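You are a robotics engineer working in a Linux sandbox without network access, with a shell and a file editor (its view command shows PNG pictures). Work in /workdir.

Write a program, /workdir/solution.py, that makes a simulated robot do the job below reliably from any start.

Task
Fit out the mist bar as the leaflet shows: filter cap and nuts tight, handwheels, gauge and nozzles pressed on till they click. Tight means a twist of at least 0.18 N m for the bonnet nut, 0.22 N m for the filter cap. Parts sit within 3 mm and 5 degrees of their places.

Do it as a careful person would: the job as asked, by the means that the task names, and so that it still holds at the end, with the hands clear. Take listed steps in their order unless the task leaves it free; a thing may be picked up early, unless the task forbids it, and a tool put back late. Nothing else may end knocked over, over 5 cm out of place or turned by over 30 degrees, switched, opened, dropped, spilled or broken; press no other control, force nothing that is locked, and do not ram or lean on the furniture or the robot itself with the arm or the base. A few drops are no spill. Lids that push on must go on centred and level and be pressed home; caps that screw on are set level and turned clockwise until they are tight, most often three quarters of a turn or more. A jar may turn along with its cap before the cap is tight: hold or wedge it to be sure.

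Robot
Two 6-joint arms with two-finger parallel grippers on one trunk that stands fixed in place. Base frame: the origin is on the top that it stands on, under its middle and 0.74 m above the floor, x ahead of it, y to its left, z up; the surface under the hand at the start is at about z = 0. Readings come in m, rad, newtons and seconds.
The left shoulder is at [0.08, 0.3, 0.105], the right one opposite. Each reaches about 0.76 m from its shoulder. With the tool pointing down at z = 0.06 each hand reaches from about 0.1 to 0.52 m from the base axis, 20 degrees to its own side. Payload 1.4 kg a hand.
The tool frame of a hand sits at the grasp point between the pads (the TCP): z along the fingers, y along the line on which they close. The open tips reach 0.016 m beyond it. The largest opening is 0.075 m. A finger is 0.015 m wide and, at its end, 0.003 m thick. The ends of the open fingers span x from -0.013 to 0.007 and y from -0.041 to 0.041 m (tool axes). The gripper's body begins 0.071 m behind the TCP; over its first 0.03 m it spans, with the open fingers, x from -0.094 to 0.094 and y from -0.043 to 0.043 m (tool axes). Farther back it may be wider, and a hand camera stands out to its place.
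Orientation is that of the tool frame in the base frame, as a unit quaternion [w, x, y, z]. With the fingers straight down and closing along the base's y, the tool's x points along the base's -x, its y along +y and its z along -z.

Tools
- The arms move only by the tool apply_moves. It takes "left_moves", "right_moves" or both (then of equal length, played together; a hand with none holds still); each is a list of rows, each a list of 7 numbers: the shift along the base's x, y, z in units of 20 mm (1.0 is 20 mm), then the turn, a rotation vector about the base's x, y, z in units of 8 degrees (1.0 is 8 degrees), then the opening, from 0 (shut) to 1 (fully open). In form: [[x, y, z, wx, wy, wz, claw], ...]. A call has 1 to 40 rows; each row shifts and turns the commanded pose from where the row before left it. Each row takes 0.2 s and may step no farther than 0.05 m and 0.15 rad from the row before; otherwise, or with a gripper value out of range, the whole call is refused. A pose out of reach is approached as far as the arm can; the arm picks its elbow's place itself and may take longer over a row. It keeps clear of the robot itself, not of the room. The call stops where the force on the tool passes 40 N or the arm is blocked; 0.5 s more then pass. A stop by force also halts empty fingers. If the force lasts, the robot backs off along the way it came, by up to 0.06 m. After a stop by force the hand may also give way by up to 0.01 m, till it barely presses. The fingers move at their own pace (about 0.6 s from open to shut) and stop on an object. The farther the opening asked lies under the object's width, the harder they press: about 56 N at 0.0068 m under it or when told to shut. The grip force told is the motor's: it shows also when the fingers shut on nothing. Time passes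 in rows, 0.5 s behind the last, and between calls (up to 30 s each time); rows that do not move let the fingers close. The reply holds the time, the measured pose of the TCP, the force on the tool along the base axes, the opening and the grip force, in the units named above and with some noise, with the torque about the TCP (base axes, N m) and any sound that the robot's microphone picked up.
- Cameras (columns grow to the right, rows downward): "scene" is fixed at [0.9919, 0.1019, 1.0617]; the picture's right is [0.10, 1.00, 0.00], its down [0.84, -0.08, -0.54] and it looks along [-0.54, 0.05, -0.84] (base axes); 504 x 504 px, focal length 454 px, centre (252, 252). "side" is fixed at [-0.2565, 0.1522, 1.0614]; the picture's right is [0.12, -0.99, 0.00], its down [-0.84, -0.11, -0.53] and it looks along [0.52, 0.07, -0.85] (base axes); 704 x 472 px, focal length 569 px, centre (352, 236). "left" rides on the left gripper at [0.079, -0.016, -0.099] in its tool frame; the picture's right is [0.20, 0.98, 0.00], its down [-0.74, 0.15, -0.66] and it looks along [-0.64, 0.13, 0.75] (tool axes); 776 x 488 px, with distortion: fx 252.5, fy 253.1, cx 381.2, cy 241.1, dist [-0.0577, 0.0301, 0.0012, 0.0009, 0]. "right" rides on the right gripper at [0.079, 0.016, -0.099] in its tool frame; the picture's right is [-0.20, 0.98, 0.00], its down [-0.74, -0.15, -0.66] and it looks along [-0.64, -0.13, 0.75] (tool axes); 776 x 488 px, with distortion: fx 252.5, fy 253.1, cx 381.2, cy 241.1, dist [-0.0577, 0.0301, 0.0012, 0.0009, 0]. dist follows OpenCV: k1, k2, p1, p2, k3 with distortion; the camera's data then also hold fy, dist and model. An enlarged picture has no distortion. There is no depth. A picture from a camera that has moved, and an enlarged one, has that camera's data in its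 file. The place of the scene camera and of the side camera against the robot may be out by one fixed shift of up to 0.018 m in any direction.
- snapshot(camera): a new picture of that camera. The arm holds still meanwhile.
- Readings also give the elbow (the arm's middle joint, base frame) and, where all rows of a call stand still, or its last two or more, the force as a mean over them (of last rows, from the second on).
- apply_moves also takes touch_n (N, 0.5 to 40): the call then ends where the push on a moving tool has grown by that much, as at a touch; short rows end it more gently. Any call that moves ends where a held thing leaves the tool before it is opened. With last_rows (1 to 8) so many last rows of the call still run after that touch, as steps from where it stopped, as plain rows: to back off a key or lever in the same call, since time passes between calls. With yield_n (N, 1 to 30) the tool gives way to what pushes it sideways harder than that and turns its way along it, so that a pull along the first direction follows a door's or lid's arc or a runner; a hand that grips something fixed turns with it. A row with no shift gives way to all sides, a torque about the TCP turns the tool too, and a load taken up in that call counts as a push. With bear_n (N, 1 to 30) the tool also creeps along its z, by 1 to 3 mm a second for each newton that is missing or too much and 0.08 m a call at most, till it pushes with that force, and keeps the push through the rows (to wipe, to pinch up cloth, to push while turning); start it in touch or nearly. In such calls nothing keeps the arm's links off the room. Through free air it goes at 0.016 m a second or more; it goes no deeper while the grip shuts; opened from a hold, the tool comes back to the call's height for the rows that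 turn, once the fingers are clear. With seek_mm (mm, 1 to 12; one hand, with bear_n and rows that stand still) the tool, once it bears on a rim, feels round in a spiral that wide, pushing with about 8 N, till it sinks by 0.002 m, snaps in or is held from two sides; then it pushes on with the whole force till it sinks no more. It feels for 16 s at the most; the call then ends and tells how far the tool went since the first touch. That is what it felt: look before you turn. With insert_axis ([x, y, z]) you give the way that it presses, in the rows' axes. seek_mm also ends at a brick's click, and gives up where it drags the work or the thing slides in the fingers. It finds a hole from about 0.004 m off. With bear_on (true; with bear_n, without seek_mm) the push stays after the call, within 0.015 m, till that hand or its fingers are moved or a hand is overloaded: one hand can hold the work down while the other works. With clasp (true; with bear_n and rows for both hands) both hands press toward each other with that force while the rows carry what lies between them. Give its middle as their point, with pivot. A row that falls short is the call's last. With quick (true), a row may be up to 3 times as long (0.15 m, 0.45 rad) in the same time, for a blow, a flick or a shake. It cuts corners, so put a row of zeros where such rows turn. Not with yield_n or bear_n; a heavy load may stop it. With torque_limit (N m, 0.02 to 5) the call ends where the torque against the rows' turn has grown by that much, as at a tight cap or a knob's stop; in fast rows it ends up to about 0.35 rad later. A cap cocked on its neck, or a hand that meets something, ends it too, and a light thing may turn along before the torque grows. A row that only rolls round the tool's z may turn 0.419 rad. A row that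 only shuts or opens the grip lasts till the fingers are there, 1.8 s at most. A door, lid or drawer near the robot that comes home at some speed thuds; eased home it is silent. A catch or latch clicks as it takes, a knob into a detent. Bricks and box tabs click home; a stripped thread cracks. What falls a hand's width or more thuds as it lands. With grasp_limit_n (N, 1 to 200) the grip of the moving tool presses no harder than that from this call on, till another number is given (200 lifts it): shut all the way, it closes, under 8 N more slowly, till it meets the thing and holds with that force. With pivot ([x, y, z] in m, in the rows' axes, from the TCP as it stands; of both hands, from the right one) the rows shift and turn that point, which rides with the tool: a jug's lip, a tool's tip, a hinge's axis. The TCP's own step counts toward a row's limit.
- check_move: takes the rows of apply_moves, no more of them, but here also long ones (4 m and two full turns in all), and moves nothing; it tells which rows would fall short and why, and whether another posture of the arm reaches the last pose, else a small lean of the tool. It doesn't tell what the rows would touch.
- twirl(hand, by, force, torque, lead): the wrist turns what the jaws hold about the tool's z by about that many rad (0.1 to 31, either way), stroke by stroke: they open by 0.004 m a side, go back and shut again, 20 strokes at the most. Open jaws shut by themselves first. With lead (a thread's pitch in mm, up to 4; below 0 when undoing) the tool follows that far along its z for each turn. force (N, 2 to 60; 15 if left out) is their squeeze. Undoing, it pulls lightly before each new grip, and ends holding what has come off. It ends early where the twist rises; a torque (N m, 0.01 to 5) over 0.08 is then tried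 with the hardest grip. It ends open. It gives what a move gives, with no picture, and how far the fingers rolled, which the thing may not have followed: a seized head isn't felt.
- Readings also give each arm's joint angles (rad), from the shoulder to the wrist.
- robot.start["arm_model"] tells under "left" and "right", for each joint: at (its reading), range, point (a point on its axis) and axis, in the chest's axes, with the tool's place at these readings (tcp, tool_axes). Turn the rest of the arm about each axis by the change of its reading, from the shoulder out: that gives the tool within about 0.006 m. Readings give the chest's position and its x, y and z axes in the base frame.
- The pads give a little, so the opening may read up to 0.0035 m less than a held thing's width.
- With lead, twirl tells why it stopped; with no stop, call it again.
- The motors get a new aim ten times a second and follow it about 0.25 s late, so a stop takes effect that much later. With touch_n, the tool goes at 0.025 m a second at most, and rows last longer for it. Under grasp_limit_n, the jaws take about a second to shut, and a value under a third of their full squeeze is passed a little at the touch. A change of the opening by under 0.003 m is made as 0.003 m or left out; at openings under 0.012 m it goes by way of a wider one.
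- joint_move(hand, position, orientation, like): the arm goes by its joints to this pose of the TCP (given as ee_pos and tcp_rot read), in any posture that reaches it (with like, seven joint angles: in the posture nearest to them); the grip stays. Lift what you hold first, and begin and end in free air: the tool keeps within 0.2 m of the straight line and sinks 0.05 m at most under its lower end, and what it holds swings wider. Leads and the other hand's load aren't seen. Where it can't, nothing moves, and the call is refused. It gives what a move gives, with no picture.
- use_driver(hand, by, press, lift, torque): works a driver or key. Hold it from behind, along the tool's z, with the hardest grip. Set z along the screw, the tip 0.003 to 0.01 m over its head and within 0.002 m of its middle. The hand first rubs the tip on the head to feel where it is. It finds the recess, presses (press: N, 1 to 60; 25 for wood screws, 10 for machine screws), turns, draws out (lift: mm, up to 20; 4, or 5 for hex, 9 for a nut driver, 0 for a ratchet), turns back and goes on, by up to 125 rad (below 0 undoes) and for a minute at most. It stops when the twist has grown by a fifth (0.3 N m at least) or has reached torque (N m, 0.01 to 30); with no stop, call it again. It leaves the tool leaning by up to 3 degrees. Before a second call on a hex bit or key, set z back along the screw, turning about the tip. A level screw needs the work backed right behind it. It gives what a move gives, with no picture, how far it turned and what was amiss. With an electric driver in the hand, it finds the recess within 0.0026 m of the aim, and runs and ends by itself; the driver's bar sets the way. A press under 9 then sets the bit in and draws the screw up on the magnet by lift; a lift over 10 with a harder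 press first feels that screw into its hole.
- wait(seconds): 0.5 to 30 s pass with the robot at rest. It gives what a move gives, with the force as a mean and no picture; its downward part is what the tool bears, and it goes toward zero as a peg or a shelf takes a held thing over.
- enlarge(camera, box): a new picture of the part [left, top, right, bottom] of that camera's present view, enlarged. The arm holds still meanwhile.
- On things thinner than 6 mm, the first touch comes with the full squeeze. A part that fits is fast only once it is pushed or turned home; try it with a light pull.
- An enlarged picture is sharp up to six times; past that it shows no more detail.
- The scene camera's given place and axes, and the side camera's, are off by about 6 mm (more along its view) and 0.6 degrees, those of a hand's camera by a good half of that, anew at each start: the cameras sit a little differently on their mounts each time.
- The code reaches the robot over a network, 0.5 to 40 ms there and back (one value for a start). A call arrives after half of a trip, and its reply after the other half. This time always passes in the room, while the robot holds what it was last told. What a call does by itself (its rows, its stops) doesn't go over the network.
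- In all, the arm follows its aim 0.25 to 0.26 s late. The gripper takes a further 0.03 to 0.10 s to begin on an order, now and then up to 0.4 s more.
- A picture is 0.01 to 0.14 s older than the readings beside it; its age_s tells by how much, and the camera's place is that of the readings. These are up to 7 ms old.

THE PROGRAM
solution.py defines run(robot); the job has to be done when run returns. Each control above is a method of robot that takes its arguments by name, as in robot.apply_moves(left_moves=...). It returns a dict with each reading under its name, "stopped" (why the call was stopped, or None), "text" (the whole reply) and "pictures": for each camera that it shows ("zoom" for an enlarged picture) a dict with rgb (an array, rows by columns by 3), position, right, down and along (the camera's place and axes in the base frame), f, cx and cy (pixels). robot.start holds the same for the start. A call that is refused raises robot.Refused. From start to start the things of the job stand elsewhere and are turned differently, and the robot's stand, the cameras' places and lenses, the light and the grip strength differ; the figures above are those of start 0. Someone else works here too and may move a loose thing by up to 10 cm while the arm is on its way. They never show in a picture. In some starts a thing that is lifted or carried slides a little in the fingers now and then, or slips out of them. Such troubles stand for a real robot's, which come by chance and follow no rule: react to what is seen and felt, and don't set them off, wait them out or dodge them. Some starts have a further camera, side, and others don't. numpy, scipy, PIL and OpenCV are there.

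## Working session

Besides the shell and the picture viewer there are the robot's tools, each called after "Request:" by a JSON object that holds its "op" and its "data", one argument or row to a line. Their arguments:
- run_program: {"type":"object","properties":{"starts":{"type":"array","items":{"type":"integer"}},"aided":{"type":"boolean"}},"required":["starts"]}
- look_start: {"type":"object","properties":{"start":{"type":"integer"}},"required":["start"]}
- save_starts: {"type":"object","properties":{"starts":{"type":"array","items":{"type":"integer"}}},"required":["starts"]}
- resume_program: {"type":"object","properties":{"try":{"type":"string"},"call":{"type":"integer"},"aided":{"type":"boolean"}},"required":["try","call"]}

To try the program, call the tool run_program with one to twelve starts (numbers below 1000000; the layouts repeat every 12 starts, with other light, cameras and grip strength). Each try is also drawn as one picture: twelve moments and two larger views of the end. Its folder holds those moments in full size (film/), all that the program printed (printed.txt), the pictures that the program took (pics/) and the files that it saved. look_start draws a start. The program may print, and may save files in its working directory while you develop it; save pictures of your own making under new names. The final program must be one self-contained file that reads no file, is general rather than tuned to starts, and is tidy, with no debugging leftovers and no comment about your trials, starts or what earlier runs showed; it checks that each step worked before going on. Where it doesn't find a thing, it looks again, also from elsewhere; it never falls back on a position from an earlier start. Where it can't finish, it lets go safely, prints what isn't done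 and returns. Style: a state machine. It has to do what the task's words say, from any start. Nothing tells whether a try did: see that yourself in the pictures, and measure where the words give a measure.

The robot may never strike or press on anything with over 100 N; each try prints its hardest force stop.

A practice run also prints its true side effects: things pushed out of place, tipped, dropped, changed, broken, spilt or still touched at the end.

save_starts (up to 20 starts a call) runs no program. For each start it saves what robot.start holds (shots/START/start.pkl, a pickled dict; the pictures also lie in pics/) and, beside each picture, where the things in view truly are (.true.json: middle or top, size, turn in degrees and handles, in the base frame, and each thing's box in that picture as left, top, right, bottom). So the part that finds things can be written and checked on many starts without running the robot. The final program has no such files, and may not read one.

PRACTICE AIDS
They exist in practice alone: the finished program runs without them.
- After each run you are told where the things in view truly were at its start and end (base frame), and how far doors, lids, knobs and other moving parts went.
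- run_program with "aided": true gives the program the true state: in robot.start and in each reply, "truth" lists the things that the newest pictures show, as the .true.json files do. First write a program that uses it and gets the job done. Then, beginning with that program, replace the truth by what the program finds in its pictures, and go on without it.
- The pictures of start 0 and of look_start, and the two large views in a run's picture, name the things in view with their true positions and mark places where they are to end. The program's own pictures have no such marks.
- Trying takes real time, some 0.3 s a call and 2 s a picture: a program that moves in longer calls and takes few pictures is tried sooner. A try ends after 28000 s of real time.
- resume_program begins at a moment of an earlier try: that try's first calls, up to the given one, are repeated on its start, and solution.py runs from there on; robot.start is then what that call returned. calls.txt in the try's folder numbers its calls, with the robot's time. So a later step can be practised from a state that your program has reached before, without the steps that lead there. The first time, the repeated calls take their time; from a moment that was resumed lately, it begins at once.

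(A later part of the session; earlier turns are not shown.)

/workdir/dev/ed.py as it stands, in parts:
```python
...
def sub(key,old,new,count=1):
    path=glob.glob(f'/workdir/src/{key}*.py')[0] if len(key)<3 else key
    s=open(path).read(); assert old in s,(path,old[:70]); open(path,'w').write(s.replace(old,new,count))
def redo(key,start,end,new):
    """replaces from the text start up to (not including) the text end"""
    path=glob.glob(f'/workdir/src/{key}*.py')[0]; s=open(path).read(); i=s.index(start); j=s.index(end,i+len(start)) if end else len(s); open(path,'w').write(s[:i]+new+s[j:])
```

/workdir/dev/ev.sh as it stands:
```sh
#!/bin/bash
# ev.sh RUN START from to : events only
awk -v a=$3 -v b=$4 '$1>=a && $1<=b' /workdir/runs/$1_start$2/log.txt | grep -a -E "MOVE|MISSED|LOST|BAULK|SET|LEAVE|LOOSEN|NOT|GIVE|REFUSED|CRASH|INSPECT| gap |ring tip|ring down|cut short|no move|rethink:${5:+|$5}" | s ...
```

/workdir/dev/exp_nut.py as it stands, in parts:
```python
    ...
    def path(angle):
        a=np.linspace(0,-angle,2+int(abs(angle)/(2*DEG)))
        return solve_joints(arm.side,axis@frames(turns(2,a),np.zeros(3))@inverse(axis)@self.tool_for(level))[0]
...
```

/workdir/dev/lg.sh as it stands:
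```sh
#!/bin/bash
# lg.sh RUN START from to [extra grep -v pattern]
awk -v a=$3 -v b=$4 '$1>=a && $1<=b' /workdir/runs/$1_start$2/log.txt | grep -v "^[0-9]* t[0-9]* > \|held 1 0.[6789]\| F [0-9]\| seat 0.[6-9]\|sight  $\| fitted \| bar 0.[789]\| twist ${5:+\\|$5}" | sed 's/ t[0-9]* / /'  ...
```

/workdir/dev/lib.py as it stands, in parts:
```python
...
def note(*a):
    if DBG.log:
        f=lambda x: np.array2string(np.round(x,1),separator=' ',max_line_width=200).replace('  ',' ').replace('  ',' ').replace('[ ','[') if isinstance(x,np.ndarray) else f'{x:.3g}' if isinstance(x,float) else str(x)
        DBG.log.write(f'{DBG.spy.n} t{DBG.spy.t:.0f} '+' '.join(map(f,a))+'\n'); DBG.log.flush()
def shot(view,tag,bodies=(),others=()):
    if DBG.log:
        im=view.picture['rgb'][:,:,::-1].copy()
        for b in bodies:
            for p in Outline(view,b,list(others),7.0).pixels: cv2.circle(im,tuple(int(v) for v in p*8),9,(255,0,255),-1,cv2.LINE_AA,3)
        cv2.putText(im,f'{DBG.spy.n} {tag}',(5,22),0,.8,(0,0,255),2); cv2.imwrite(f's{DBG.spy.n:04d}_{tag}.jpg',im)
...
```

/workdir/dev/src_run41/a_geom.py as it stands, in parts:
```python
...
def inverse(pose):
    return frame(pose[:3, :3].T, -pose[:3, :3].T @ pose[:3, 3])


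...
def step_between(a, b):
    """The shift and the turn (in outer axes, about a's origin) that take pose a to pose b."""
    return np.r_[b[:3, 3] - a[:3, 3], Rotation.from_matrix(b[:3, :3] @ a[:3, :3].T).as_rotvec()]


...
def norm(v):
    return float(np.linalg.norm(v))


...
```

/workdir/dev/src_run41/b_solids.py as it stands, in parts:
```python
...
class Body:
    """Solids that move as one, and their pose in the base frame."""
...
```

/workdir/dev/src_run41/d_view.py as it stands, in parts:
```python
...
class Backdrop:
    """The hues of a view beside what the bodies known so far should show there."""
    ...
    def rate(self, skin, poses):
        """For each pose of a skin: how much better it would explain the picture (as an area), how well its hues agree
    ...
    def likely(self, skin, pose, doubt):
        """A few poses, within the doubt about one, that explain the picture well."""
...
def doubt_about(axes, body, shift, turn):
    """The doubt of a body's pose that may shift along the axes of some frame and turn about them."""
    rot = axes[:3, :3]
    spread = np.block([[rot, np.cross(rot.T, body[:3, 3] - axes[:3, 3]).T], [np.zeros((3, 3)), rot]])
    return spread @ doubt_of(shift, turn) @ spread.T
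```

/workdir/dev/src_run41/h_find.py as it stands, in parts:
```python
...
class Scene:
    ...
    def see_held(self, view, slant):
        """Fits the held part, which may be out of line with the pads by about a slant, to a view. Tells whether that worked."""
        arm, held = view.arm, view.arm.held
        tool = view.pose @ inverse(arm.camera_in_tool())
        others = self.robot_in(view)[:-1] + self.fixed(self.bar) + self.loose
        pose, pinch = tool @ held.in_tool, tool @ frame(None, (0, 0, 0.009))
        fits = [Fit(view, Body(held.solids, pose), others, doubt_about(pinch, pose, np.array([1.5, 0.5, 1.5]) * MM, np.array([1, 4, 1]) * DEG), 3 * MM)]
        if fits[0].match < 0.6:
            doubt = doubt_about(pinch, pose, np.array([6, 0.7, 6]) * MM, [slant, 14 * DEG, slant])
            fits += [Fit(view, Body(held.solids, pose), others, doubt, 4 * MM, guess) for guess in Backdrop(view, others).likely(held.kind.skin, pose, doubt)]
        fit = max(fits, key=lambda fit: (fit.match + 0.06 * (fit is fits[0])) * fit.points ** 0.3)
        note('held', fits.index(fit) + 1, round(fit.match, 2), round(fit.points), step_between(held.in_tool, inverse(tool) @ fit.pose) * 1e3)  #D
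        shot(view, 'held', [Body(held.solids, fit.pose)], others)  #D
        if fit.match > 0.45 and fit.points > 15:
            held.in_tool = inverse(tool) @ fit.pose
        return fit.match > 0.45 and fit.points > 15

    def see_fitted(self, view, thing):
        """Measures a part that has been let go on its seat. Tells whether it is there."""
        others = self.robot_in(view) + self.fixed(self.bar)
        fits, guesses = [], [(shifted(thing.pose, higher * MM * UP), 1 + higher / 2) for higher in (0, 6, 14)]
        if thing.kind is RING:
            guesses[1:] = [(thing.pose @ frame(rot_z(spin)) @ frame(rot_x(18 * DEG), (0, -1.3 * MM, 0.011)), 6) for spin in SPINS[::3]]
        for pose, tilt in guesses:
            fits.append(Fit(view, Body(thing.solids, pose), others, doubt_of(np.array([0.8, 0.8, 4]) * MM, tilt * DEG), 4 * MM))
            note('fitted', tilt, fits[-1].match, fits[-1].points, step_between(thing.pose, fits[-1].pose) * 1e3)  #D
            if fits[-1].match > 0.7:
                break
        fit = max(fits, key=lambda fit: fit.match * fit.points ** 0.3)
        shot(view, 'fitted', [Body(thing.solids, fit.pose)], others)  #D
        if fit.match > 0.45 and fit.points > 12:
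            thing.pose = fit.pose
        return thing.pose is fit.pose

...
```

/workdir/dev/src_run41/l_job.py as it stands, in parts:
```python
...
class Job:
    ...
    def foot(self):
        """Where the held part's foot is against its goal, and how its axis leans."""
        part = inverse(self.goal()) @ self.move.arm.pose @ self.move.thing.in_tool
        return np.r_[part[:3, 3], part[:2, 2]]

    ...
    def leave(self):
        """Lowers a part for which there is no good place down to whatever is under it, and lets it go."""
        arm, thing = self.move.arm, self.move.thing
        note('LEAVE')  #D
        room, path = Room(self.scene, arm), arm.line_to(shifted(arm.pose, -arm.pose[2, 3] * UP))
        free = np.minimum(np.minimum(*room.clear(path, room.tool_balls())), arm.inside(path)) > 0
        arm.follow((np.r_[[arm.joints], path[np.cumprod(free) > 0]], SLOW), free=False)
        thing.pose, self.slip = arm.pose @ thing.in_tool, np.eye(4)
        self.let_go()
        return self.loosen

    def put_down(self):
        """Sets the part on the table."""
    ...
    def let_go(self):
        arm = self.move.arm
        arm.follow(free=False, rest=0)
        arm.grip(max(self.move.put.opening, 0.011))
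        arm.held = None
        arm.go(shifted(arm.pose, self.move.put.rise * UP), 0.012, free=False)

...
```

```bash
cd /workdir && python - <<'EOF'
import sys; sys.path.insert(0,'dev')
from ed import *
redo('h','''        if fits[0].match < 0.6:
            doubt = doubt_about(pinch''','''    def see_fitted''','''        plain = False
        if fits[0].match < 0.6:
            backdrop, doubt = Backdrop(view, others), doubt_about(pinch, pose, np.array([6, 0.7, 6]) * MM, [slant, 14 * DEG, slant])
            fits += [Fit(view, Body(held.solids, pose), others, doubt, 4 * MM, guess) for guess in backdrop.likely(held.kind.skin, pose, doubt)]
            *agrees, as_it_was = backdrop.rate(held.kind.skin, np.array([fit.pose for fit in fits] + [pose]))[1]
            for fit, agree in zip(fits, agrees):
                fit.match *= agree > max(*agrees, as_it_was) - 0.15
            plain = as_it_was > 0.9
        fit = max(fits, key=lambda fit: (fit.match + 0.06 * (fit is fits[0])) * fit.points ** 0.3)
        note('held', fits.index(fit) + 1, round(fit.match, 2), round(fit.points), step_between(held.in_tool, inverse(tool) @ fit.pose) * 1e3, plain)  #D
        shot(view, 'held', [Body(held.solids, fit.pose)], others)  #D
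        sound = fit.match > 0.45 and fit.points > 15
        if sound:
            held.in_tool = inverse(tool) @ fit.pose
        return sound or plain

''')
EOF
cat dev/ed.py; sed -n '/def see_held/,/def see_fitted/p' src/h_find.py; cd dev; python t99.py 041 24:974 24:1125 24:1232 25:1146 25:1255 26:1335 26:1272 27:577 27:1225 27:1227 28:1197 29:459 29:1124 30:460 31:639 32:1156 32:1158 33:71
```

```text
import glob
def sub(key,old,new,count=1):
    path=glob.glob(f'/workdir/src/{key}*.py')[0] if len(key)<3 else key
    s=open(path).read(); assert old in s,(path,old[:70]); open(path,'w').write(s.replace(old,new,count))
def redo(key,start,end,new):
    """replaces from the text start up to (not including) the text end"""
    path=glob.glob(f'/workdir/src/{key}*.py')[0]; s=open(path).read(); i=s.index(start); j=s.index(end,i+len(start)) if end else len(s); open(path,'w').write(s[:i]+new+s[j:])
    def see_held(self, view, slant):
        """Fits the held part, which may be out of line with the pads by about a slant, to a view. Tells whether that worked."""
        arm, held = view.arm, view.arm.held
        tool = view.pose @ inverse(arm.camera_in_tool())
        others = self.robot_in(view)[:-1] + self.fixed(self.bar) + self.loose
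        pose, pinch = tool @ held.in_tool, tool @ frame(None, (0, 0, 0.009))
        fits = [Fit(view, Body(held.solids, pose), others, doubt_about(pinch, pose, np.array([1.5, 0.5, 1.5]) * MM, np.array([1, 4, 1]) * DEG), 3 * MM)]
        plain = False
        if fits[0].match < 0.6:
            backdrop, doubt = Backdrop(view, others), doubt_about(pinch, pose, np.array([6, 0.7, 6]) * MM, [slant, 14 * DEG, slant])
            fits += [Fit(view, Body(held.solids, pose), others, doubt, 4 * MM, guess) for guess in backdrop.likely(held.kind.skin, pose, doubt)]
            *agrees, as_it_was = backdrop.rate(held.kind.skin, np.array([fit.pose for fit in fits] + [pose]))[1]
            for fit, agree in zip(fits, agrees):
                fit.match *= agree > max(*agrees, as_it_was) - 0.15
            plain = as_it_was > 0.9
        fit = max(fits, key=lambda fit: (fit.match + 0.06 * (fit is fits[0])) * fit.points ** 0.3)
        note('held', fits.index(fit) + 1, round(fit.match, 2), round(fit.points), step_between(held.in_tool, inverse(tool) @ fit.pose) * 1e3, plain)  #D
        shot(view, 'held', [Body(held.solids, fit.pose)], others)  #D
        sound = fit.match > 0.45 and fit.points > 15
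        if sound:
            held.in_tool = inverse(tool) @ fit.pose
        return sound or plain

    def see_fitted(self, view, thing):
24:974 gauge prior [-0.   0.2  1. ]
   0.07   5 gain -0.29 agree 0.22 seen 1.00 [ 0.2 -0.7 -0.6 -1.  20.9 -1.7]
   0.81  40 gain -0.01 agree 0.82 seen 1.00 [  -6.1   11.4   -2.6 -215.1  -48.8  255.6]
   0.85  41 gain -0.01 agree 0.82 seen 1.00 [  -6.1   11.4   -2.5 -191.8  -33.8  265.8]
   0.84  40 gain -0.01 agree 0.82 seen 1.00 [  -6.1   11.4   -2.5 -192.1  -34.   265.7]
24:1125 orange nozzle prior [0.   0.72 0.93]
   0.40  45 gain 0.50 agree 0.75 seen 0.96 [ -0.7   0.6  -1.9  -2.5 -12.2  -6.1]
   0.49  56 gain 0.51 agree 0.77 seen 0.96 [  2.3   0.7  -2.1  -5.3  31.5 -11.3]
   0.49  56 gain 0.51 agree 0.77 seen 0.96 [  2.4   0.7  -2.1  -5.7  32.5 -11.8]
   0.48  56 gain 0.51 agree 0.77 seen 0.96 [  2.4   0.7  -2.1  -5.7  32.5 -11.8]
24:1232 orange nozzle prior [0.   0.31 1.  ]
   0.25  39 gain 0.43 agree 0.29 seen 1.00 [ 1.5 -0.5  0.7  1.7  5.3  5. ]
   0.17  29 gain 0.41 agree 0.25 seen 1.00 [  4.9  -1.8  -0.8   9.3 -35.8  23.3]
   0.14  22 gain 0.36 agree 0.15 seen 1.00 [  7.6  -1.5  -3.    5.3 -17.4  13.5]
   0.11  20 gain 0.36 agree 0.13 seen 1.00 [   4.8   -1.7   -1.    11.4 -162.4   19.7]
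25:1146 orange nozzle prior [0.   0.62 1.  ]
   0.55  72 gain 0.53 agree 0.65 seen 1.00 [ 0.4 -0.4 -2.1  0.7 -0.6  0.4]
   0.58  77 gain 0.52 agree 0.64 seen 1.00 [ 1.7 -0.3 -3.3  1.2  8.2  1.9]
   0.58  78 gain 0.52 agree 0.64 seen 1.00 [ 1.6 -0.3 -3.2  1.1  8.   1.7]
   0.58  77 gain 0.52 agree 0.64 seen 1.00 [ 1.7 -0.3 -3.3  1.2  8.1  1.9]
25:1255 blue nozzle prior [-0.   -0.16  0.99]
   0.16   8 gain -0.32 agree -0.12 seen 0.98 [ 1.1 -0.1  0.2 -2.5  0.7 -2.2]
   0.14   7 gain -0.29 agree -0.17 seen 0.97 [ 6.   0.5  2.6 -8.8 68.8 -3.7]
   0.15   8 gain -0.32 agree -0.11 seen 0.99 [ 1.7 -0.  -1.2 -1.3 -2.8 -1.3]
   0.10   5 gain -0.39 agree -0.22 seen 0.98 [ 12.3   0.6   8.4  -9.8 187.1  -3. ]
26:1335 blue nozzle prior [0.   0.63 1.  ]
   0.44  57 gain 0.44 agree 0.63 seen 1.00 [ 0.2 -0.3  0.1  1.7  9.4  2.9]
   0.48  65 gain 0.39 agree 0.59 seen 1.00 [ 2.7  0.2 -3.2 -1.7  6.  -3. ]
   0.48  64 gain 0.42 agree 0.60 seen 1.00 [ 1.8 -0.1 -1.7  0.  14.1  0.1]
   0.48  64 gain 0.42 agree 0.60 seen 1.00 [ 1.8 -0.1 -1.6  0.  14.7  0.2]
26:1272 orange nozzle prior [0.   0.67 0.99]
   0.39  42 gain 0.47 agree 0.69 seen 0.99 [-0.1  0.4  0.4 -2.5  3.7 -6.4]
   0.33  37 gain 0.43 agree 0.66 seen 0.98 [ -0.8  -1.4  -1.9   7.1 -32.8  13.8]
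   0.42  46 gain 0.45 agree 0.71 seen 0.99 [ 0.8  0.6  1.2 -4.7 22.9 -9.8]
   0.42  46 gain 0.45 agree 0.71 seen 0.99 [ 0.7  0.5  1.2 -4.5 22.4 -9.5]
27:577 bonnet nut prior [0.   0.97 1.  ]
   0.60  78 gain 0.26 agree 0.95 seen 1.00 [-0.1  0.2  0.1 -2.2 -7.  -0.2]
   0.59  77 gain 0.26 agree 0.95 seen 1.00 [-0.1  0.2  0.  -2.8 -7.  -0.3]
   0.59  77 gain 0.26 agree 0.95 seen 1.00 [-0.1  0.2  0.  -2.7 -6.9 -0.3]
   0.59  77 gain 0.26 agree 0.95 seen 1.00 [-0.1  0.2  0.1 -2.7 -7.1 -0.3]
27:1225 blue nozzle prior [-0.   -0.15  1.  ]
   0.03   1 gain -0.12 agree -0.14 seen 1.00 [ 0.   0.   0.1  0.2 -6.5  0.3]
   0.08  14 gain -0.24 agree -0.38 seen 0.96 [ 17.1 -61.1  10.5 837.9 257.7 398.1]
   0.11   8 gain -0.03 agree -0.23 seen 0.94 [  6.4 -23.6   7.5 439.2 111.1  -3.5]
   0.00   0 gain -0.17 agree -0.15 seen 1.00 [-0. -0.  0.  0.  0.  0.]
27:1227 blue nozzle prior [0.   0.27 1.  ]
   0.13  12 gain 0.43 agree 0.38 seen 1.00 [-1.6 -0.  -1.3 -0.1 -7.3 -0.3]
   0.22  40 gain 0.49 agree 0.62 seen 0.90 [  -0.4   41.3   -3.1 -481.6  -10.3 -372.8]
   0.37  66 gain 0.43 agree 0.55 seen 0.91 [   1.    43.9   -4.8 -500.9  -18.8 -425. ]
   0.36  64 gain 0.41 agree 0.52 seen 0.91 [   0.9   43.9   -4.9 -501.2  -21.  -425.3]
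28:1197 orange nozzle prior [0.   0.59 0.95]
   0.34  24 gain 0.34 agree 0.63 seen 0.97 [ 2.4  0.1  0.8 -7.7 10.1 -8.9]
   0.40  29 gain 0.32 agree 0.55 seen 0.91 [  5.6   2.1  -0.3 -18.1  36.5 -22.7]
   0.24  19 gain 0.35 agree 0.44 seen 0.93 [ 10.8   0.6   9.9 -16.8 167.4  -3.8]
   0.40  29 gain 0.32 agree 0.55 seen 0.91 [  5.6   2.1  -0.3 -18.   36.4 -22.6]
29:459 cartridge prior [ 0.   -0.06  0.95]
   0.10  19 gain 0.01 agree -0.10 seen 0.96 [ -1.3  -0.5   0.    9.6 -28.9  -2.3]
   0.83 170 gain 0.63 agree 0.78 seen 1.00 [ 6.4  0.1 13.1  2.9 11.3 -1.6]
   0.83 170 gain 0.63 agree 0.78 seen 1.00 [ 6.4  0.1 13.1  2.8 11.5 -1.6]
   0.83 170 gain 0.63 agree 0.78 seen 1.00 [ 6.4  0.1 13.1  3.  11.1 -1.6]
29:1124 orange nozzle prior [0.   0.27 0.95]
   0.32  20 gain 0.11 agree 0.29 seen 0.97 [ 1.1 -0.6  0.2  8.4  9.   7.5]
   0.31  20 gain 0.11 agree 0.30 seen 0.98 [ 1.1 -1.  -0.3 12.8  6.2 12.6]
   0.28  18 gain 0.12 agree 0.29 seen 0.98 [ 1.7 -0.8 -0.  12.1 13.8 10. ]
   0.18  12 gain 0.19 agree 0.23 seen 1.00 [ 12.6  -3.7   5.7  35.2 200.9  43.5]
30:460 cartridge prior [0.   0.39 0.98]
   0.24  36 gain -0.04 agree 0.23 seen 0.98 [ 0.2 -0.1 -2.3  0.  50.5  0.7]
   0.68 126 gain 0.33 agree 0.75 seen 0.99 [ 5.8 -0.   2.6  0.5 30.2 -0.9]
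   0.68 126 gain 0.33 agree 0.75 seen 0.99 [ 5.8 -0.   2.6  0.5 30.2 -0.9]
   0.68 126 gain 0.33 agree 0.75 seen 0.99 [ 5.8 -0.   2.6  0.5 30.2 -0.9]
31:639 bonnet nut prior [0. 1. 1.]
   0.60  78 gain 0.28 agree 1.00 seen 1.00 [ 0.  -0.  -0.  -1.3  0.7  0.2]
   0.54  73 gain 0.28 agree 0.98 seen 1.00 [ -0.2   0.    0.4 -17.6 -87.5   0.7]
   0.59  76 gain 0.28 agree 1.00 seen 1.00 [ 0.  -0.  -0.  -1.9  0.7  0.3]
   0.33  43 gain 0.22 agree 0.86 seen 1.00 [   0.2   -0.1    1.1  -24.3 -179.9   -1.9]
32:1156 orange nozzle prior [ 0.   -0.13  0.88]
   0.32  23 gain 0.11 agree -0.15 seen 0.86 [  0.1   0.1   1.8  11.3 -18.3  12.3]
   0.17  12 gain 0.25 agree 0.13 seen 0.99 [ 12.1  -3.4   5.6  36.4 191.2  27.7]
   0.19  13 gain 0.25 agree 0.13 seen 1.00 [ 12.3  -3.5   5.6  37.4 194.7  28.7]
   0.39  31 gain 0.14 agree -0.10 seen 0.86 [  1.8  -0.6  16.7   8.3 102.1   4.4]
32:1158 orange nozzle prior [0.   0.26 0.88]
   0.33  24 gain 0.33 agree 0.45 seen 0.85 [ -1.3   0.4   0.7   2.7 -35.3   6.4]
   0.50  34 gain 0.42 agree 0.56 seen 0.90 [-1.1 -1.4  5.9 18.7  1.7 14.5]
   0.51  35 gain 0.42 agree 0.56 seen 0.90 [ 1.  -1.4  6.2 21.7 29.8 13.3]
   0.50  34 gain 0.42 agree 0.56 seen 0.90 [-1.1 -1.4  5.9 18.8  1.2 14.6]
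33:71 filter screen prior [0.   0.47 1.  ]
   0.22  48 gain 0.38 agree 0.51 seen 1.00 [ 1.6 -1.4 -1.6 21.1 35.1 -9.5]
   0.85 194 gain 0.66 agree 0.94 seen 1.00 [  4.2  -1.7   3.8  24.3   9.3 -10.3]
   0.84 194 gain 0.66 agree 0.94 seen 1.00 [  4.2  -1.7   3.8  24.3   9.3 -10.3]
   0.84 193 gain 0.66 agree 0.94 seen 1.00 [  4.2  -1.7   3.8  24.2   9.3 -10.3]
```

```bash
cd /workdir/dev && python t99.py 041 24:1125 24:1232 25:1255 26:1272 27:1225 27:1227 28:1197 29:1124 32:1156 >/dev/null
```

```text
(no output)
```

View /workdir/v/m.png

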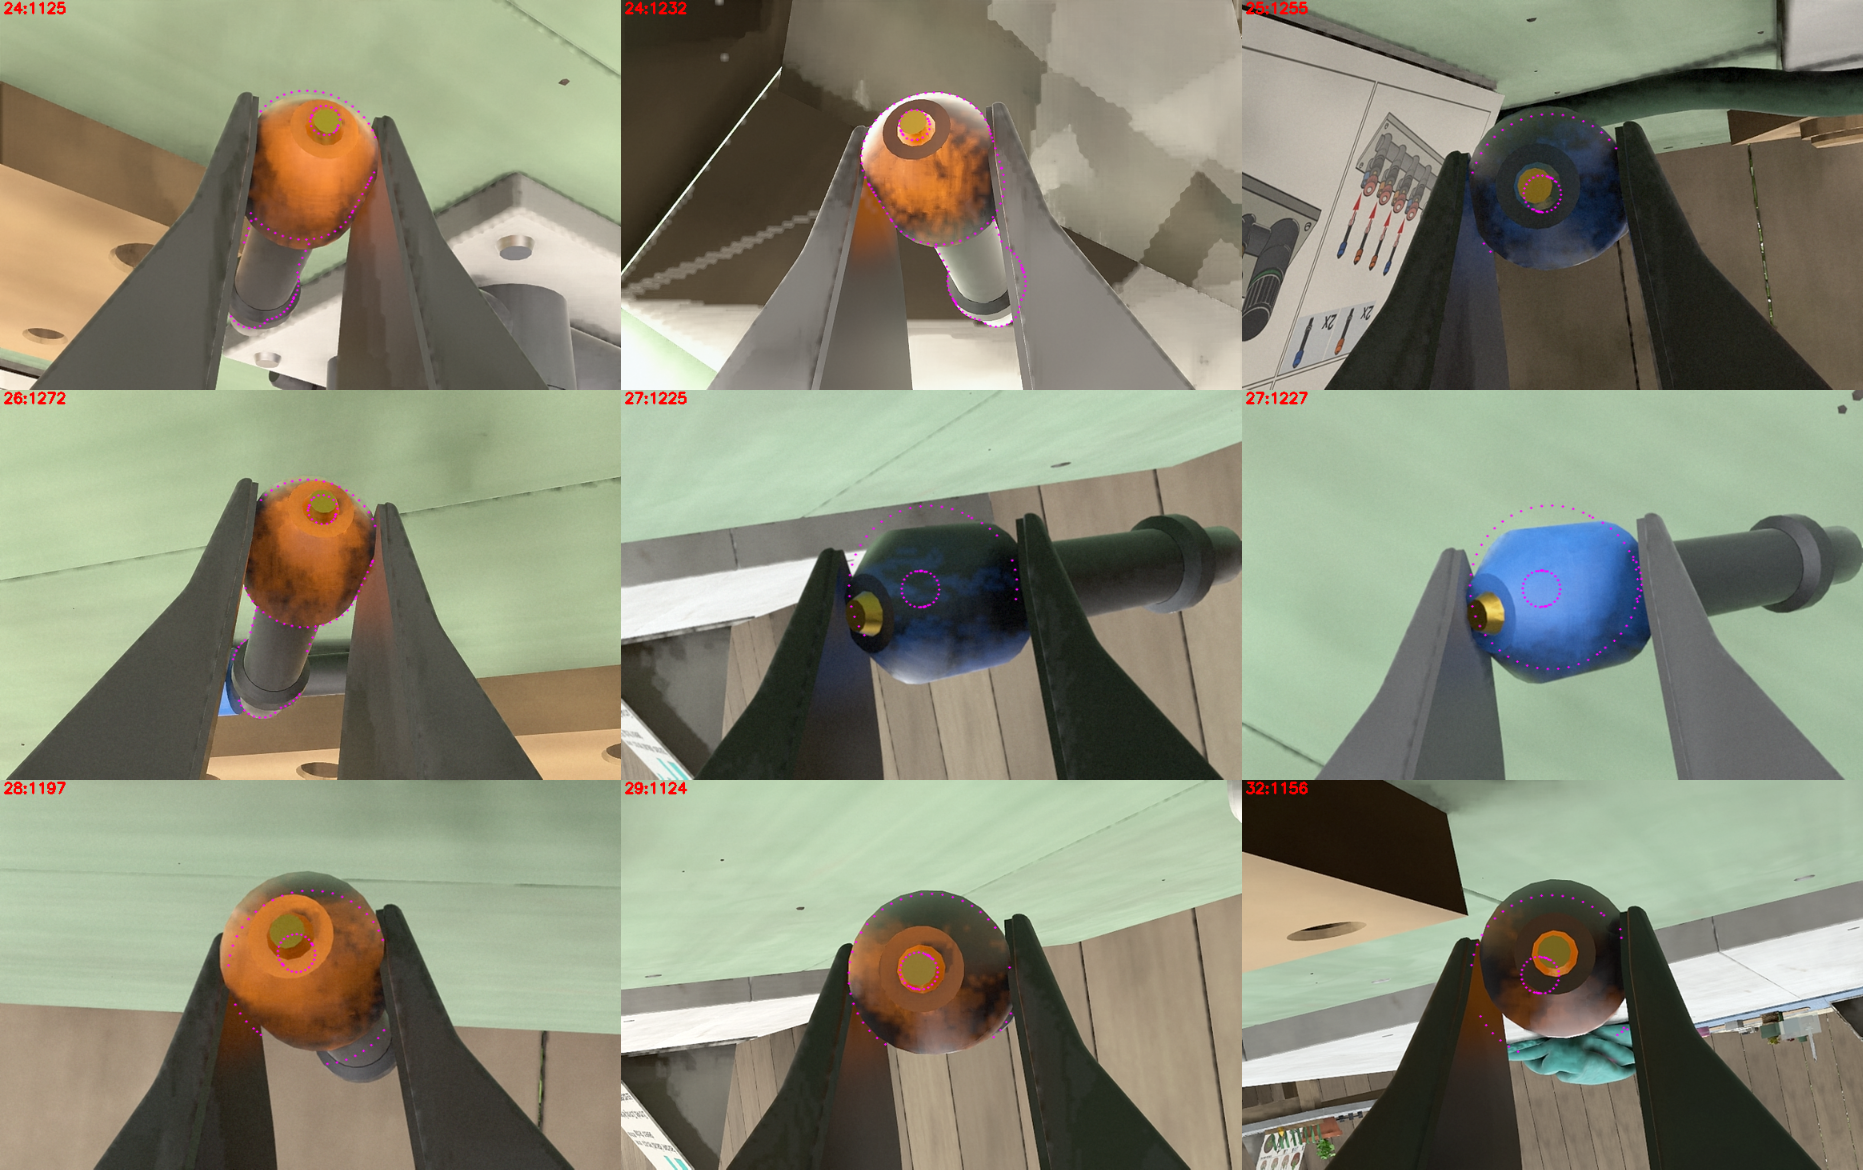

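```bash
cd /workdir && python - <<'EOF'
import sys; sys.path.insert(0,'dev')
from ed import *
sub('h','''            *agrees, as_it_was = backdrop.rate(held.kind.skin, np.array([fit.pose for fit in fits] + [pose]))[1]
            for fit, agree in zip(fits, agrees):
                fit.match *= agree > max(*agrees, as_it_was) - 0.15
            plain = as_it_was > 0.9
''','''            agrees = backdrop.rate(held.kind.skin, np.array([fit.pose for fit in fits] + [pose]))[1]
            for fit, agree in zip(fits, agrees):
                fit.match *= agrees.max() < 0.75 or agree > agrees.max() - 0.15
            plain = agrees[-1] > 0.9
''')
sub('h','''Tells whether that worked."""
        arm, held = view.arm, view.arm.held''','''Tells whether that worked,
        or else whether its hues plainly show it to be where it was."""
        arm, held = view.arm, view.arm.held''')
sub('l','''        self.let_go()
        return self.loosen

    def put_down''','''        on_neck = thing.kind is RING and self.move.seat and norm(self.foot()[:2]) < 0.02
        self.let_go()
        return self.inspect_ring if on_neck else self.loosen

    def put_down''')
EOF
dev/ev.sh 041 24 1040 1500 'gap|put down|again' | cut -c1-170 | head -90
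```

```text
1043 put down [-1 -0 2]
1047 again blue nozzle 1 0 0 [-0 -0 2. ]
1047 again blue nozzle 1 0 0 [-0 -0 1]
1047 MOVE blue nozzle [150 110 40] left tilt 15 cost 0 seat [0. 66. 35]
1053 again blue nozzle 1 0 0 [1 -0 4]
1053 again blue nozzle 1 0 0 [1 -0. 4]
1053 again blue nozzle 1 0 0 [1 -0 4]
1053 again blue nozzle 1 0 0 [0 -1 3]
1053 again blue nozzle 1 0 0 [1 -0 4]
1053 again blue nozzle 1 0 0 [1 -0. 4]
1053 again blue nozzle 0 0 0 [1 -0 4]
1058 gap 18 width 20 [0. -0. 0. -0. -0. 0.]
1060 BAULK
1060 rethink: cost 4 8.39
1060 BAULK
1060 rethink: cost 9 12.2
1060 BAULK
1060 rethink: cost 13 17
1060 BAULK
1060 rethink: cost 15 21.3
1060 BAULK
1060 rethink: cost 20 23.6
1060 SET ASIDE
1067 put down [0 -0 3]
1071 again blue nozzle 1 0 0 [0 -0 3]
1071 MOVE blue nozzle [189 145 40] left tilt 22 cost 0 seat [0. 66. 35]
1076 again blue nozzle 1 0 0 [0 2 1]
1082 gap 18 width 20 [0. 0. 0. -0. -0. 0.]
1084 BAULK
1084 rethink: cost 4 8.71
1110 INSPECT blue nozzle felt True seen True [0 -1 1] [-0 0] TRUE [0. 0.] z[ 35. 115.] yaw -81 tilt 1
1110 MOVE orange nozzle [217. -11 9] left tilt -67 cost 4 table [170 58. 0. ]
1115 again orange nozzle 1 0 0 [3 0 -1]
1117 again orange nozzle 1 0 0 [-1 -0 -1]
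1123 gap 18 width 20 [-0 -0 -0. -0 0 -0]
1125 rethink: cost 0 8
1132 put down [-1 -0 2]
1136 again orange nozzle 1 0 0 [0 0 1]
1136 MOVE orange nozzle [169 57 40] left tilt 15 cost 0 seat [70. 66. 35]
1141 again orange nozzle 1 0 0 [0 -1 3]
1148 gap 18 width 20 [-0. 0. -0. 0. 0. 0.]
1174 INSPECT orange nozzle felt True seen True [0. -1. 1] [0 1. ] TRUE [1. 0.] z[ 35. 115.] yaw 121 tilt 
1174 MOVE orange nozzle [416. -18 9] right tilt 97 cost 22 table [204 36 7]
1179 again orange nozzle 1 0 0 [0. 0. 0.]
1179 again orange nozzle 1 0 0 [-2 1 -11]
1188 gap 18 width 20 [0. 0. 0 0 -0 -0. ]
1199 put down [0 -1 4]
1203 again orange nozzle 1 0 0 [-0 2 -1]
1203 again orange nozzle 1 0 0 [-4 5 -3]
1203 MOVE orange nozzle [167. 62 9] right tilt -67 cost 8 table [276 163 0. ]
1209 again orange nozzle 1 0 0 [0. 0. 0.]
1209 again orange nozzle 1 0 0 [8 -7 0]
1211 again orange nozzle 1 0 0 [-2. 0 1]
1222 gap 18 width 20 [0. -0. -0. -0. -0. 0.]
1225 BAULK
1225 rethink: cost 7 9.41
1226 BAULK
1226 rethink: cost 12 15.5
1227 BAULK
1227 rethink: cost 17 20.5
1228 BAULK
1228 rethink: cost 21 25.4
1229 BAULK
1229 rethink: cost 26 29.6
1229 SET ASIDE
1240 put down [-3 2. -4]
1244 again orange nozzle 1 0 -0 [0. 0. 0.]
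1244 again orange nozzle 1 0 0 [4 21. 0. ]
1244 again orange nozzle 1 0 0 [-0 18 7. ]
1244 again orange nozzle 1 0 0 [0 11 8]
1244 again orange nozzle 1 0 0 [-0 14. 4]
1244 again orange nozzle 1 0 0 [3 3 3]
1244 again orange nozzle 1 0 0 [8 4 5]
1244 again orange nozzle 1 0 0 [4. 3 4]
1244 again orange nozzle 0 0 0 [-6 37 0. ]
1244 NOT THERE
1248 MOVE orange nozzle [466. -241 40] right tilt -67 cost 4 table [310 -402 0. ]
1252 again orange nozzle 1 0 -0 [0. 0. 0.]
1252 again orange nozzle 1 0 0 [-10 22 0. ]
1252 again orange nozzle 1 0 0 [4 11 8]
1252 again orange nozzle 1 0 0 [0 13 3]
1252 again orange nozzle 1 0 0 [4 14 7]
1252 again orange nozzle 1 0 0 [3 3 3]
1252 again orange nozzle 1 0 0 [5 8 7]
1252 again orange nozzle 1 0 0 [-1 8 7]
1252 again orange nozzle 0 0 0 [-6 41 0. ]
1252 NOT THERE
1256 MOVE orange nozzle [466. -241 40] right tilt -67 cost 7 table [134 -48. 0. ]
1261 again orange nozzle 1 0 -0 [0. 0. 0.]
1261 again orange nozzle 1 0 0 [-15 22 0. ]
```

```bash
cd /workdir && dev/lg.sh 041 24 1229 1290 | cut -c1-150; python dev/sm.py 041 3 0.8 24:1232held,1244pick,1252pick 2>&1 | tail -3; ls runs/041_start24 | grep -E "^s12[3-9]"; cat dev/sm.py
```

```text
1229 BAULK
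1229 rethink: cost 26.5 29.6
1229 SET ASIDE
1232 held 1 0.38 45 [0.7 -0.7 1.3 3.3 8.2 8.4]
1239    dip 15 left 4.61 gave 1.83 calls 6 lead 1.35
1240 put down [-3.8 2. -4.2]
1244 again orange nozzle 1.45 0 -0.119 [0. 0. 0.]
1244 again orange nozzle 1.35 0 0.229 [4.5 21. 0. ]
1244 again orange nozzle 1.25 0 0.227 [-0.1 18.2 7. ]
1244 again orange nozzle 1.25 0 0.197 [0.3 11.9 8.7]
1244 again orange nozzle 1.25 0 0.21 [-0.1 14. 4.1]
1244 again orange nozzle 1.25 0 0.299 [3.7 3.5 3.3]
1244 again orange nozzle 1.25 0 0.396 [8.1 4.4 5.4]
1244 again orange nozzle 1.25 0 0.247 [4. 3.3 4.9]
1244 again orange nozzle 0 0 0.237 [-6.6 37.1 0. ]
1244 NOT THERE
1248 MOVE orange nozzle [466. -241.4 40.2] right tilt -67.5 h [0. 0. 69.1] skew 0 cost 4.59 table [310.3 -402.1 0. ]
1252 again orange nozzle 1.45 0 -0.281 [0. 0. 0.]
1252 again orange nozzle 1.35 0 0.156 [-10.4 22.4 0. ]
1252 again orange nozzle 1.25 0 0.147 [4.2 11.8 8.3]
1252 again orange nozzle 1.25 0 0.138 [0.2 13.2 3.7]
1252 again orange nozzle 1.25 0 0.153 [4.3 14.4 7.2]
1252 again orange nozzle 1.25 0 0.247 [3.7 3.5 3.3]
1252 again orange nozzle 1.25 0 0.218 [5.3 8.4 7.7]
1252 again orange nozzle 1.25 0 0.241 [-1.6 8.8 7.2]
1252 again orange nozzle 0 0 0.212 [-6.5 41.7 0. ]
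1252 NOT THERE
1256 MOVE orange nozzle [466. -241.4 40.2] right tilt -67.5 h [0. 0. 69.1] skew 0 cost 7.6 table [134.6 -48. 0. ]
1261 again orange nozzle 1.45 0 -0.182 [0. 0. 0.]
1261 again orange nozzle 1.35 0 0.295 [-15.7 22.4 0. ]
1261 again orange nozzle 1.25 0 0.151 [1.4 9.7 8.5]
1261 again orange nozzle 1.25 0 0.168 [0.9 14.1 3.4]
1261 again orange nozzle 1.25 0 0.131 [3.5 6.8 6.2]
1261 again orange nozzle 1.25 0 0.273 [12.8 2.2 7.2]
1261 again orange nozzle 1.25 0 0.264 [9.1 4. 2.9]
1261 again orange nozzle 1.25 0 0.279 [-5. 4.9 8.9]
1261 again orange nozzle 0 0 0.204 [-4.2 32.9 0. ]
1261 NOT THERE
1265 no move for orange nozzle []
1267 no move for orange nozzle []
1269 no move for orange nozzle []
1272 no move for orange nozzle []
1274 no move for orange nozzle []
1276 no move for orange nozzle []
1278 no move for orange nozzle []
1283 no move for orange nozzle []
1285 no move for orange nozzle []
1287 no move for orange nozzle []
1289 no move for orange nozzle []
s1232_held.jpg
s1252_pick.jpg
s1261_pick.jpg
"""sm.py RUN cols scale start:name ... : montage of debug shots"""
import sys,glob,os; sys.path.insert(0,'/workdir')
import cv2; from mont import mont
os.path.exists('/workdir/v/m.png') and os.remove('/workdir/v/m.png')
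ims=[]
for a in sys.argv[4:]:
    s,ns=a.split(':')
    for n in ns.split(','):
        num=''.join(c for c in n if c.isdigit()); tag=n[len(num):]
        for f in sorted(glob.glob(f'/workdir/runs/{sys.argv[1]}_start{s}/s{int(num):04d}_{tag}*.jpg')):
            ims.append(cv2.resize(cv2.imread(f),None,fx=float(sys.argv[3]),fy=float(sys.argv[3]),interpolation=cv2.INTER_AREA))
mont(ims,int(sys.argv[2]),'/workdir/v/m.png')
```

View /workdir/v/m.png

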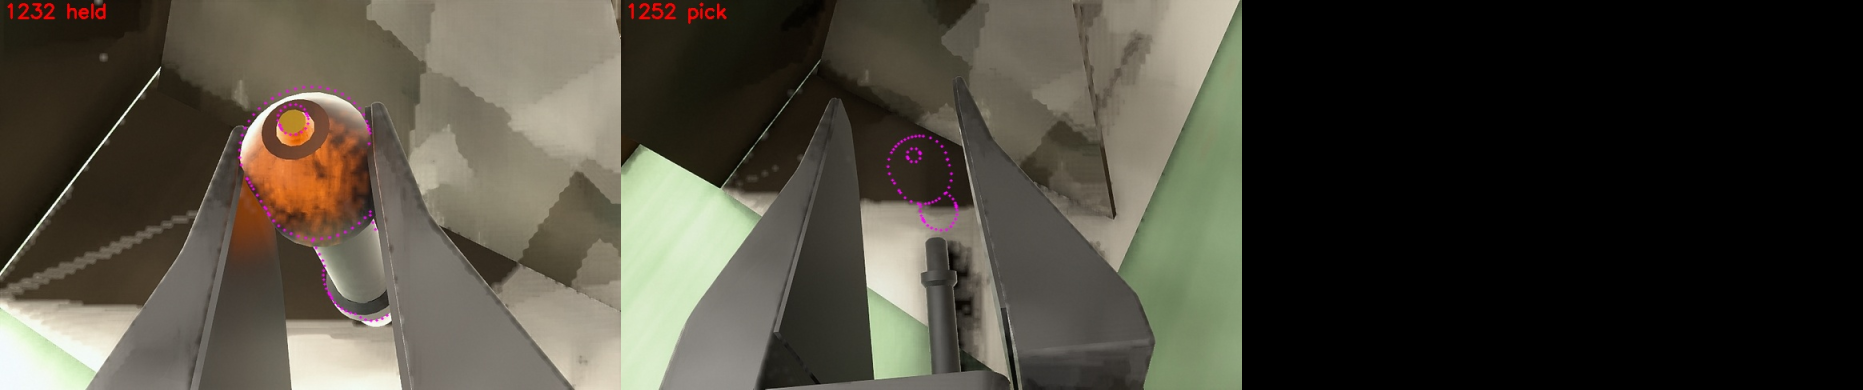

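```bash
cd /workdir && ls runs/041_start24 | grep -v -E "^[cs][0-9]{4}" | head; ls runs/041_start24/film | head -20; cat src/k_survey.py
```

```text
calls.txt
film
film.png
log.pkl
log.txt
pics
printed.txt
solution.py
00_0s.png
01_67s.png
02_148s.png
03_284s.png
04_440s.png
05_681s.png
06_939s.png
07_1224s.png
08_1509s.png
09_1866s.png
10_2316s.png
11_2787s.png


# ---------------------------------------------------------------- looking round

MARKS = np.array([(x, y, 40) for x, y in VALVES_AT + [FILTER_AT, GAUGE_AT] + [at for at, _ in NOZZLES_AT]]) * MM


class Survey:
    """Looks round: finds the bar, calibrates the arms on it and finds the loose things."""

    def __init__(self, scene):
        self.scene, self.chance = scene, np.random.default_rng(1)

    def find_bar(self):
        scene = self.scene
        for swing in (0, 0.5, -0.5, 1.0, -1.0):
            for arm in scene.arms:
                arm.follow((PARKED + [swing, 0, 0, 0, 0, 0], FAST), rest=3)
            if scene.spot_bar([scene.look(arm) for arm in scene.arms]):
                return True
        return False

    def bar_outlooks(self, room, count, near):
        """Postures that show the bar, from near or from wherever, and differ from one another as much as can be."""
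        marks, joints = carry(self.scene.bar, MARKS), room.outlooks(self.chance, 2500)
        views = [room.camera_view(q) for q in joints]
        worth = np.array([(past_fingers(view, marks) * sight_of(view, marks) ** (1 if near else 0.15)).sum() for view in views])
        joints = joints[np.argsort(-worth)[:max(count, min((8 if near else 60) * count, (worth > 0.6 * worth.max()).sum()))]]
        chosen = [joints[0]]
        while len(chosen) < min(count, len(joints)):
            apart = np.linalg.norm((joints[:, None] - chosen) * [1, 1, 1, 1.5, 1.5, 0.7], axis=-1).min(1)
            chosen.append(joints[np.argmax(apart)])
        ordered = [chosen.pop(0)]
        while chosen:
            ordered.append(chosen.pop(np.argmin([norm(q - ordered[-1]) for q in chosen])))
        return ordered

    def look_at_bar(self, arm):
        """A picture of the bar, enlarged if that is far."""
        return self.scene.look(arm, carry(self.scene.bar, MARKS), 0.06)

    def calibrate(self):
        """Learns each arm's errors from its fingers and from views of the bar."""
        scene, finger_views, bar_views = self.scene, [], []
        arms = sorted(scene.arms, key=lambda arm: norm(shoulder(arm.side) - scene.bar[:3, 3]))
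        for arm in arms:
            for joints in self.bar_outlooks(Room(scene, arm), 7, arm is arms[0]):
                if Room(scene, arm).travel(joints, rest=4):
                    bar_views.append(self.look_at_bar(arm))
                    if sum(view.arm is arm for view in finger_views) < 3:
                        finger_views.append(scene.look(arm, carry(arm.pose, [(0, -0.04, 0.01), (0, 0.04, 0.01), (0, 0, -0.04)]), 0.015))
                        scene.see_fingers(finger_views[-1])
                    scene.see_bar(bar_views[-1])
            Room(scene, arm).travel(PARKED)
        scene.calibration.loosen()
        for view in finger_views:
            scene.see_fingers(view)
        sound = [view.arm for view in bar_views if scene.see_bar(view)]
        note('bar views', [arm.side[0] for arm in sound], 'of', len(bar_views))  #D
        for groups in ((FIXTURES,), (FIXTURES, PARTS)):
            for view in bar_views:
                scene.see_bar(view)
                scene.notice(view, groups)
        return sound.count(arms[0]) >= 3

    def complete(self):
        """Tells whether all things are known, with those that are fitted."""
        scene = self.scene
        known = [thing.kind for thing in scene.loose if thing.sightings] + [thing.kind for thing in scene.fitted]
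        return all(known.count(kind) >= kind.count for kind in FIXTURES + PARTS)

    def wanted(self):
        """The places of the table, and how much each is still worth a look."""
        cells = carry(self.scene.bar, CELLS)
        out = np.min([np.linalg.norm(cells - shoulder(side), axis=1) for side in SIDES], 0)
        return cells, self.scene.unseen * (out < 0.86)

    def glance(self, arm):
        """Takes in what a hand sees from where it is: the whole picture, then enlarged what that shows poorly."""
        scene = self.scene
        first = wide = scene.look(arm)
        marks = carry(scene.bar, MARKS)
        if past_fingers(wide, marks).mean() > 0.5 and norm(marks.mean(0) - wide.pose[:3, 3]) > 0.45:
            first = self.look_at_bar(arm)
        scene.see_bar(first)
        wide.pose, wide.waver = first.pose, first.waver
        scene.notice(wide)
        cells, _ = self.wanted()
        pixels = wide.project(cells)[0] / [wide.width, wide.height]
        for _ in range(3):
            worth = self.wanted()[1] * wide.open_cells * (sight_of(wide, cells, 2.6) - sight_of(wide, cells))
            index = np.flatnonzero(worth > 0.02)
            gains = (np.abs(pixels[index, None] - pixels[index]).max(-1) < 0.16) @ worth[index]
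            if not len(index) or gains.max() < 10:
                break
            view = scene.look(arm, cells[index[np.argmax(gains)]], closest=2.6)
            view.pose, view.waver = first.pose, first.waver
            scene.notice(view)

    def look_further(self, places=None):
        """Looks at some places, or else at what hasn't been seen well. Tells whether there was a way to do so."""
        scene, options = self.scene, []
        cells, worth = self.wanted() if places is None else (places, np.ones(len(places)))
        for arm in scene.arms:
            room = Room(scene, arm)
            for joints in room.outlooks(self.chance) if not arm.held else ():
                view = room.camera_view(joints)
                options.append(((past_fingers(view, cells) * sight_of(view, cells)) @ worth / (4 + np.abs(joints - arm.joints).max()), arm, joints))
        for _, arm, joints in sorted(options, key=lambda option: -option[0])[:12]:
            if Room(scene, arm).travel(joints, rest=3):
                self.glance(arm)
                for place in () if places is None else places:
                    view = scene.look(arm, place, 0.1)
                    scene.see_bar(view)
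                    scene.notice(view)
                return True
        return False
```

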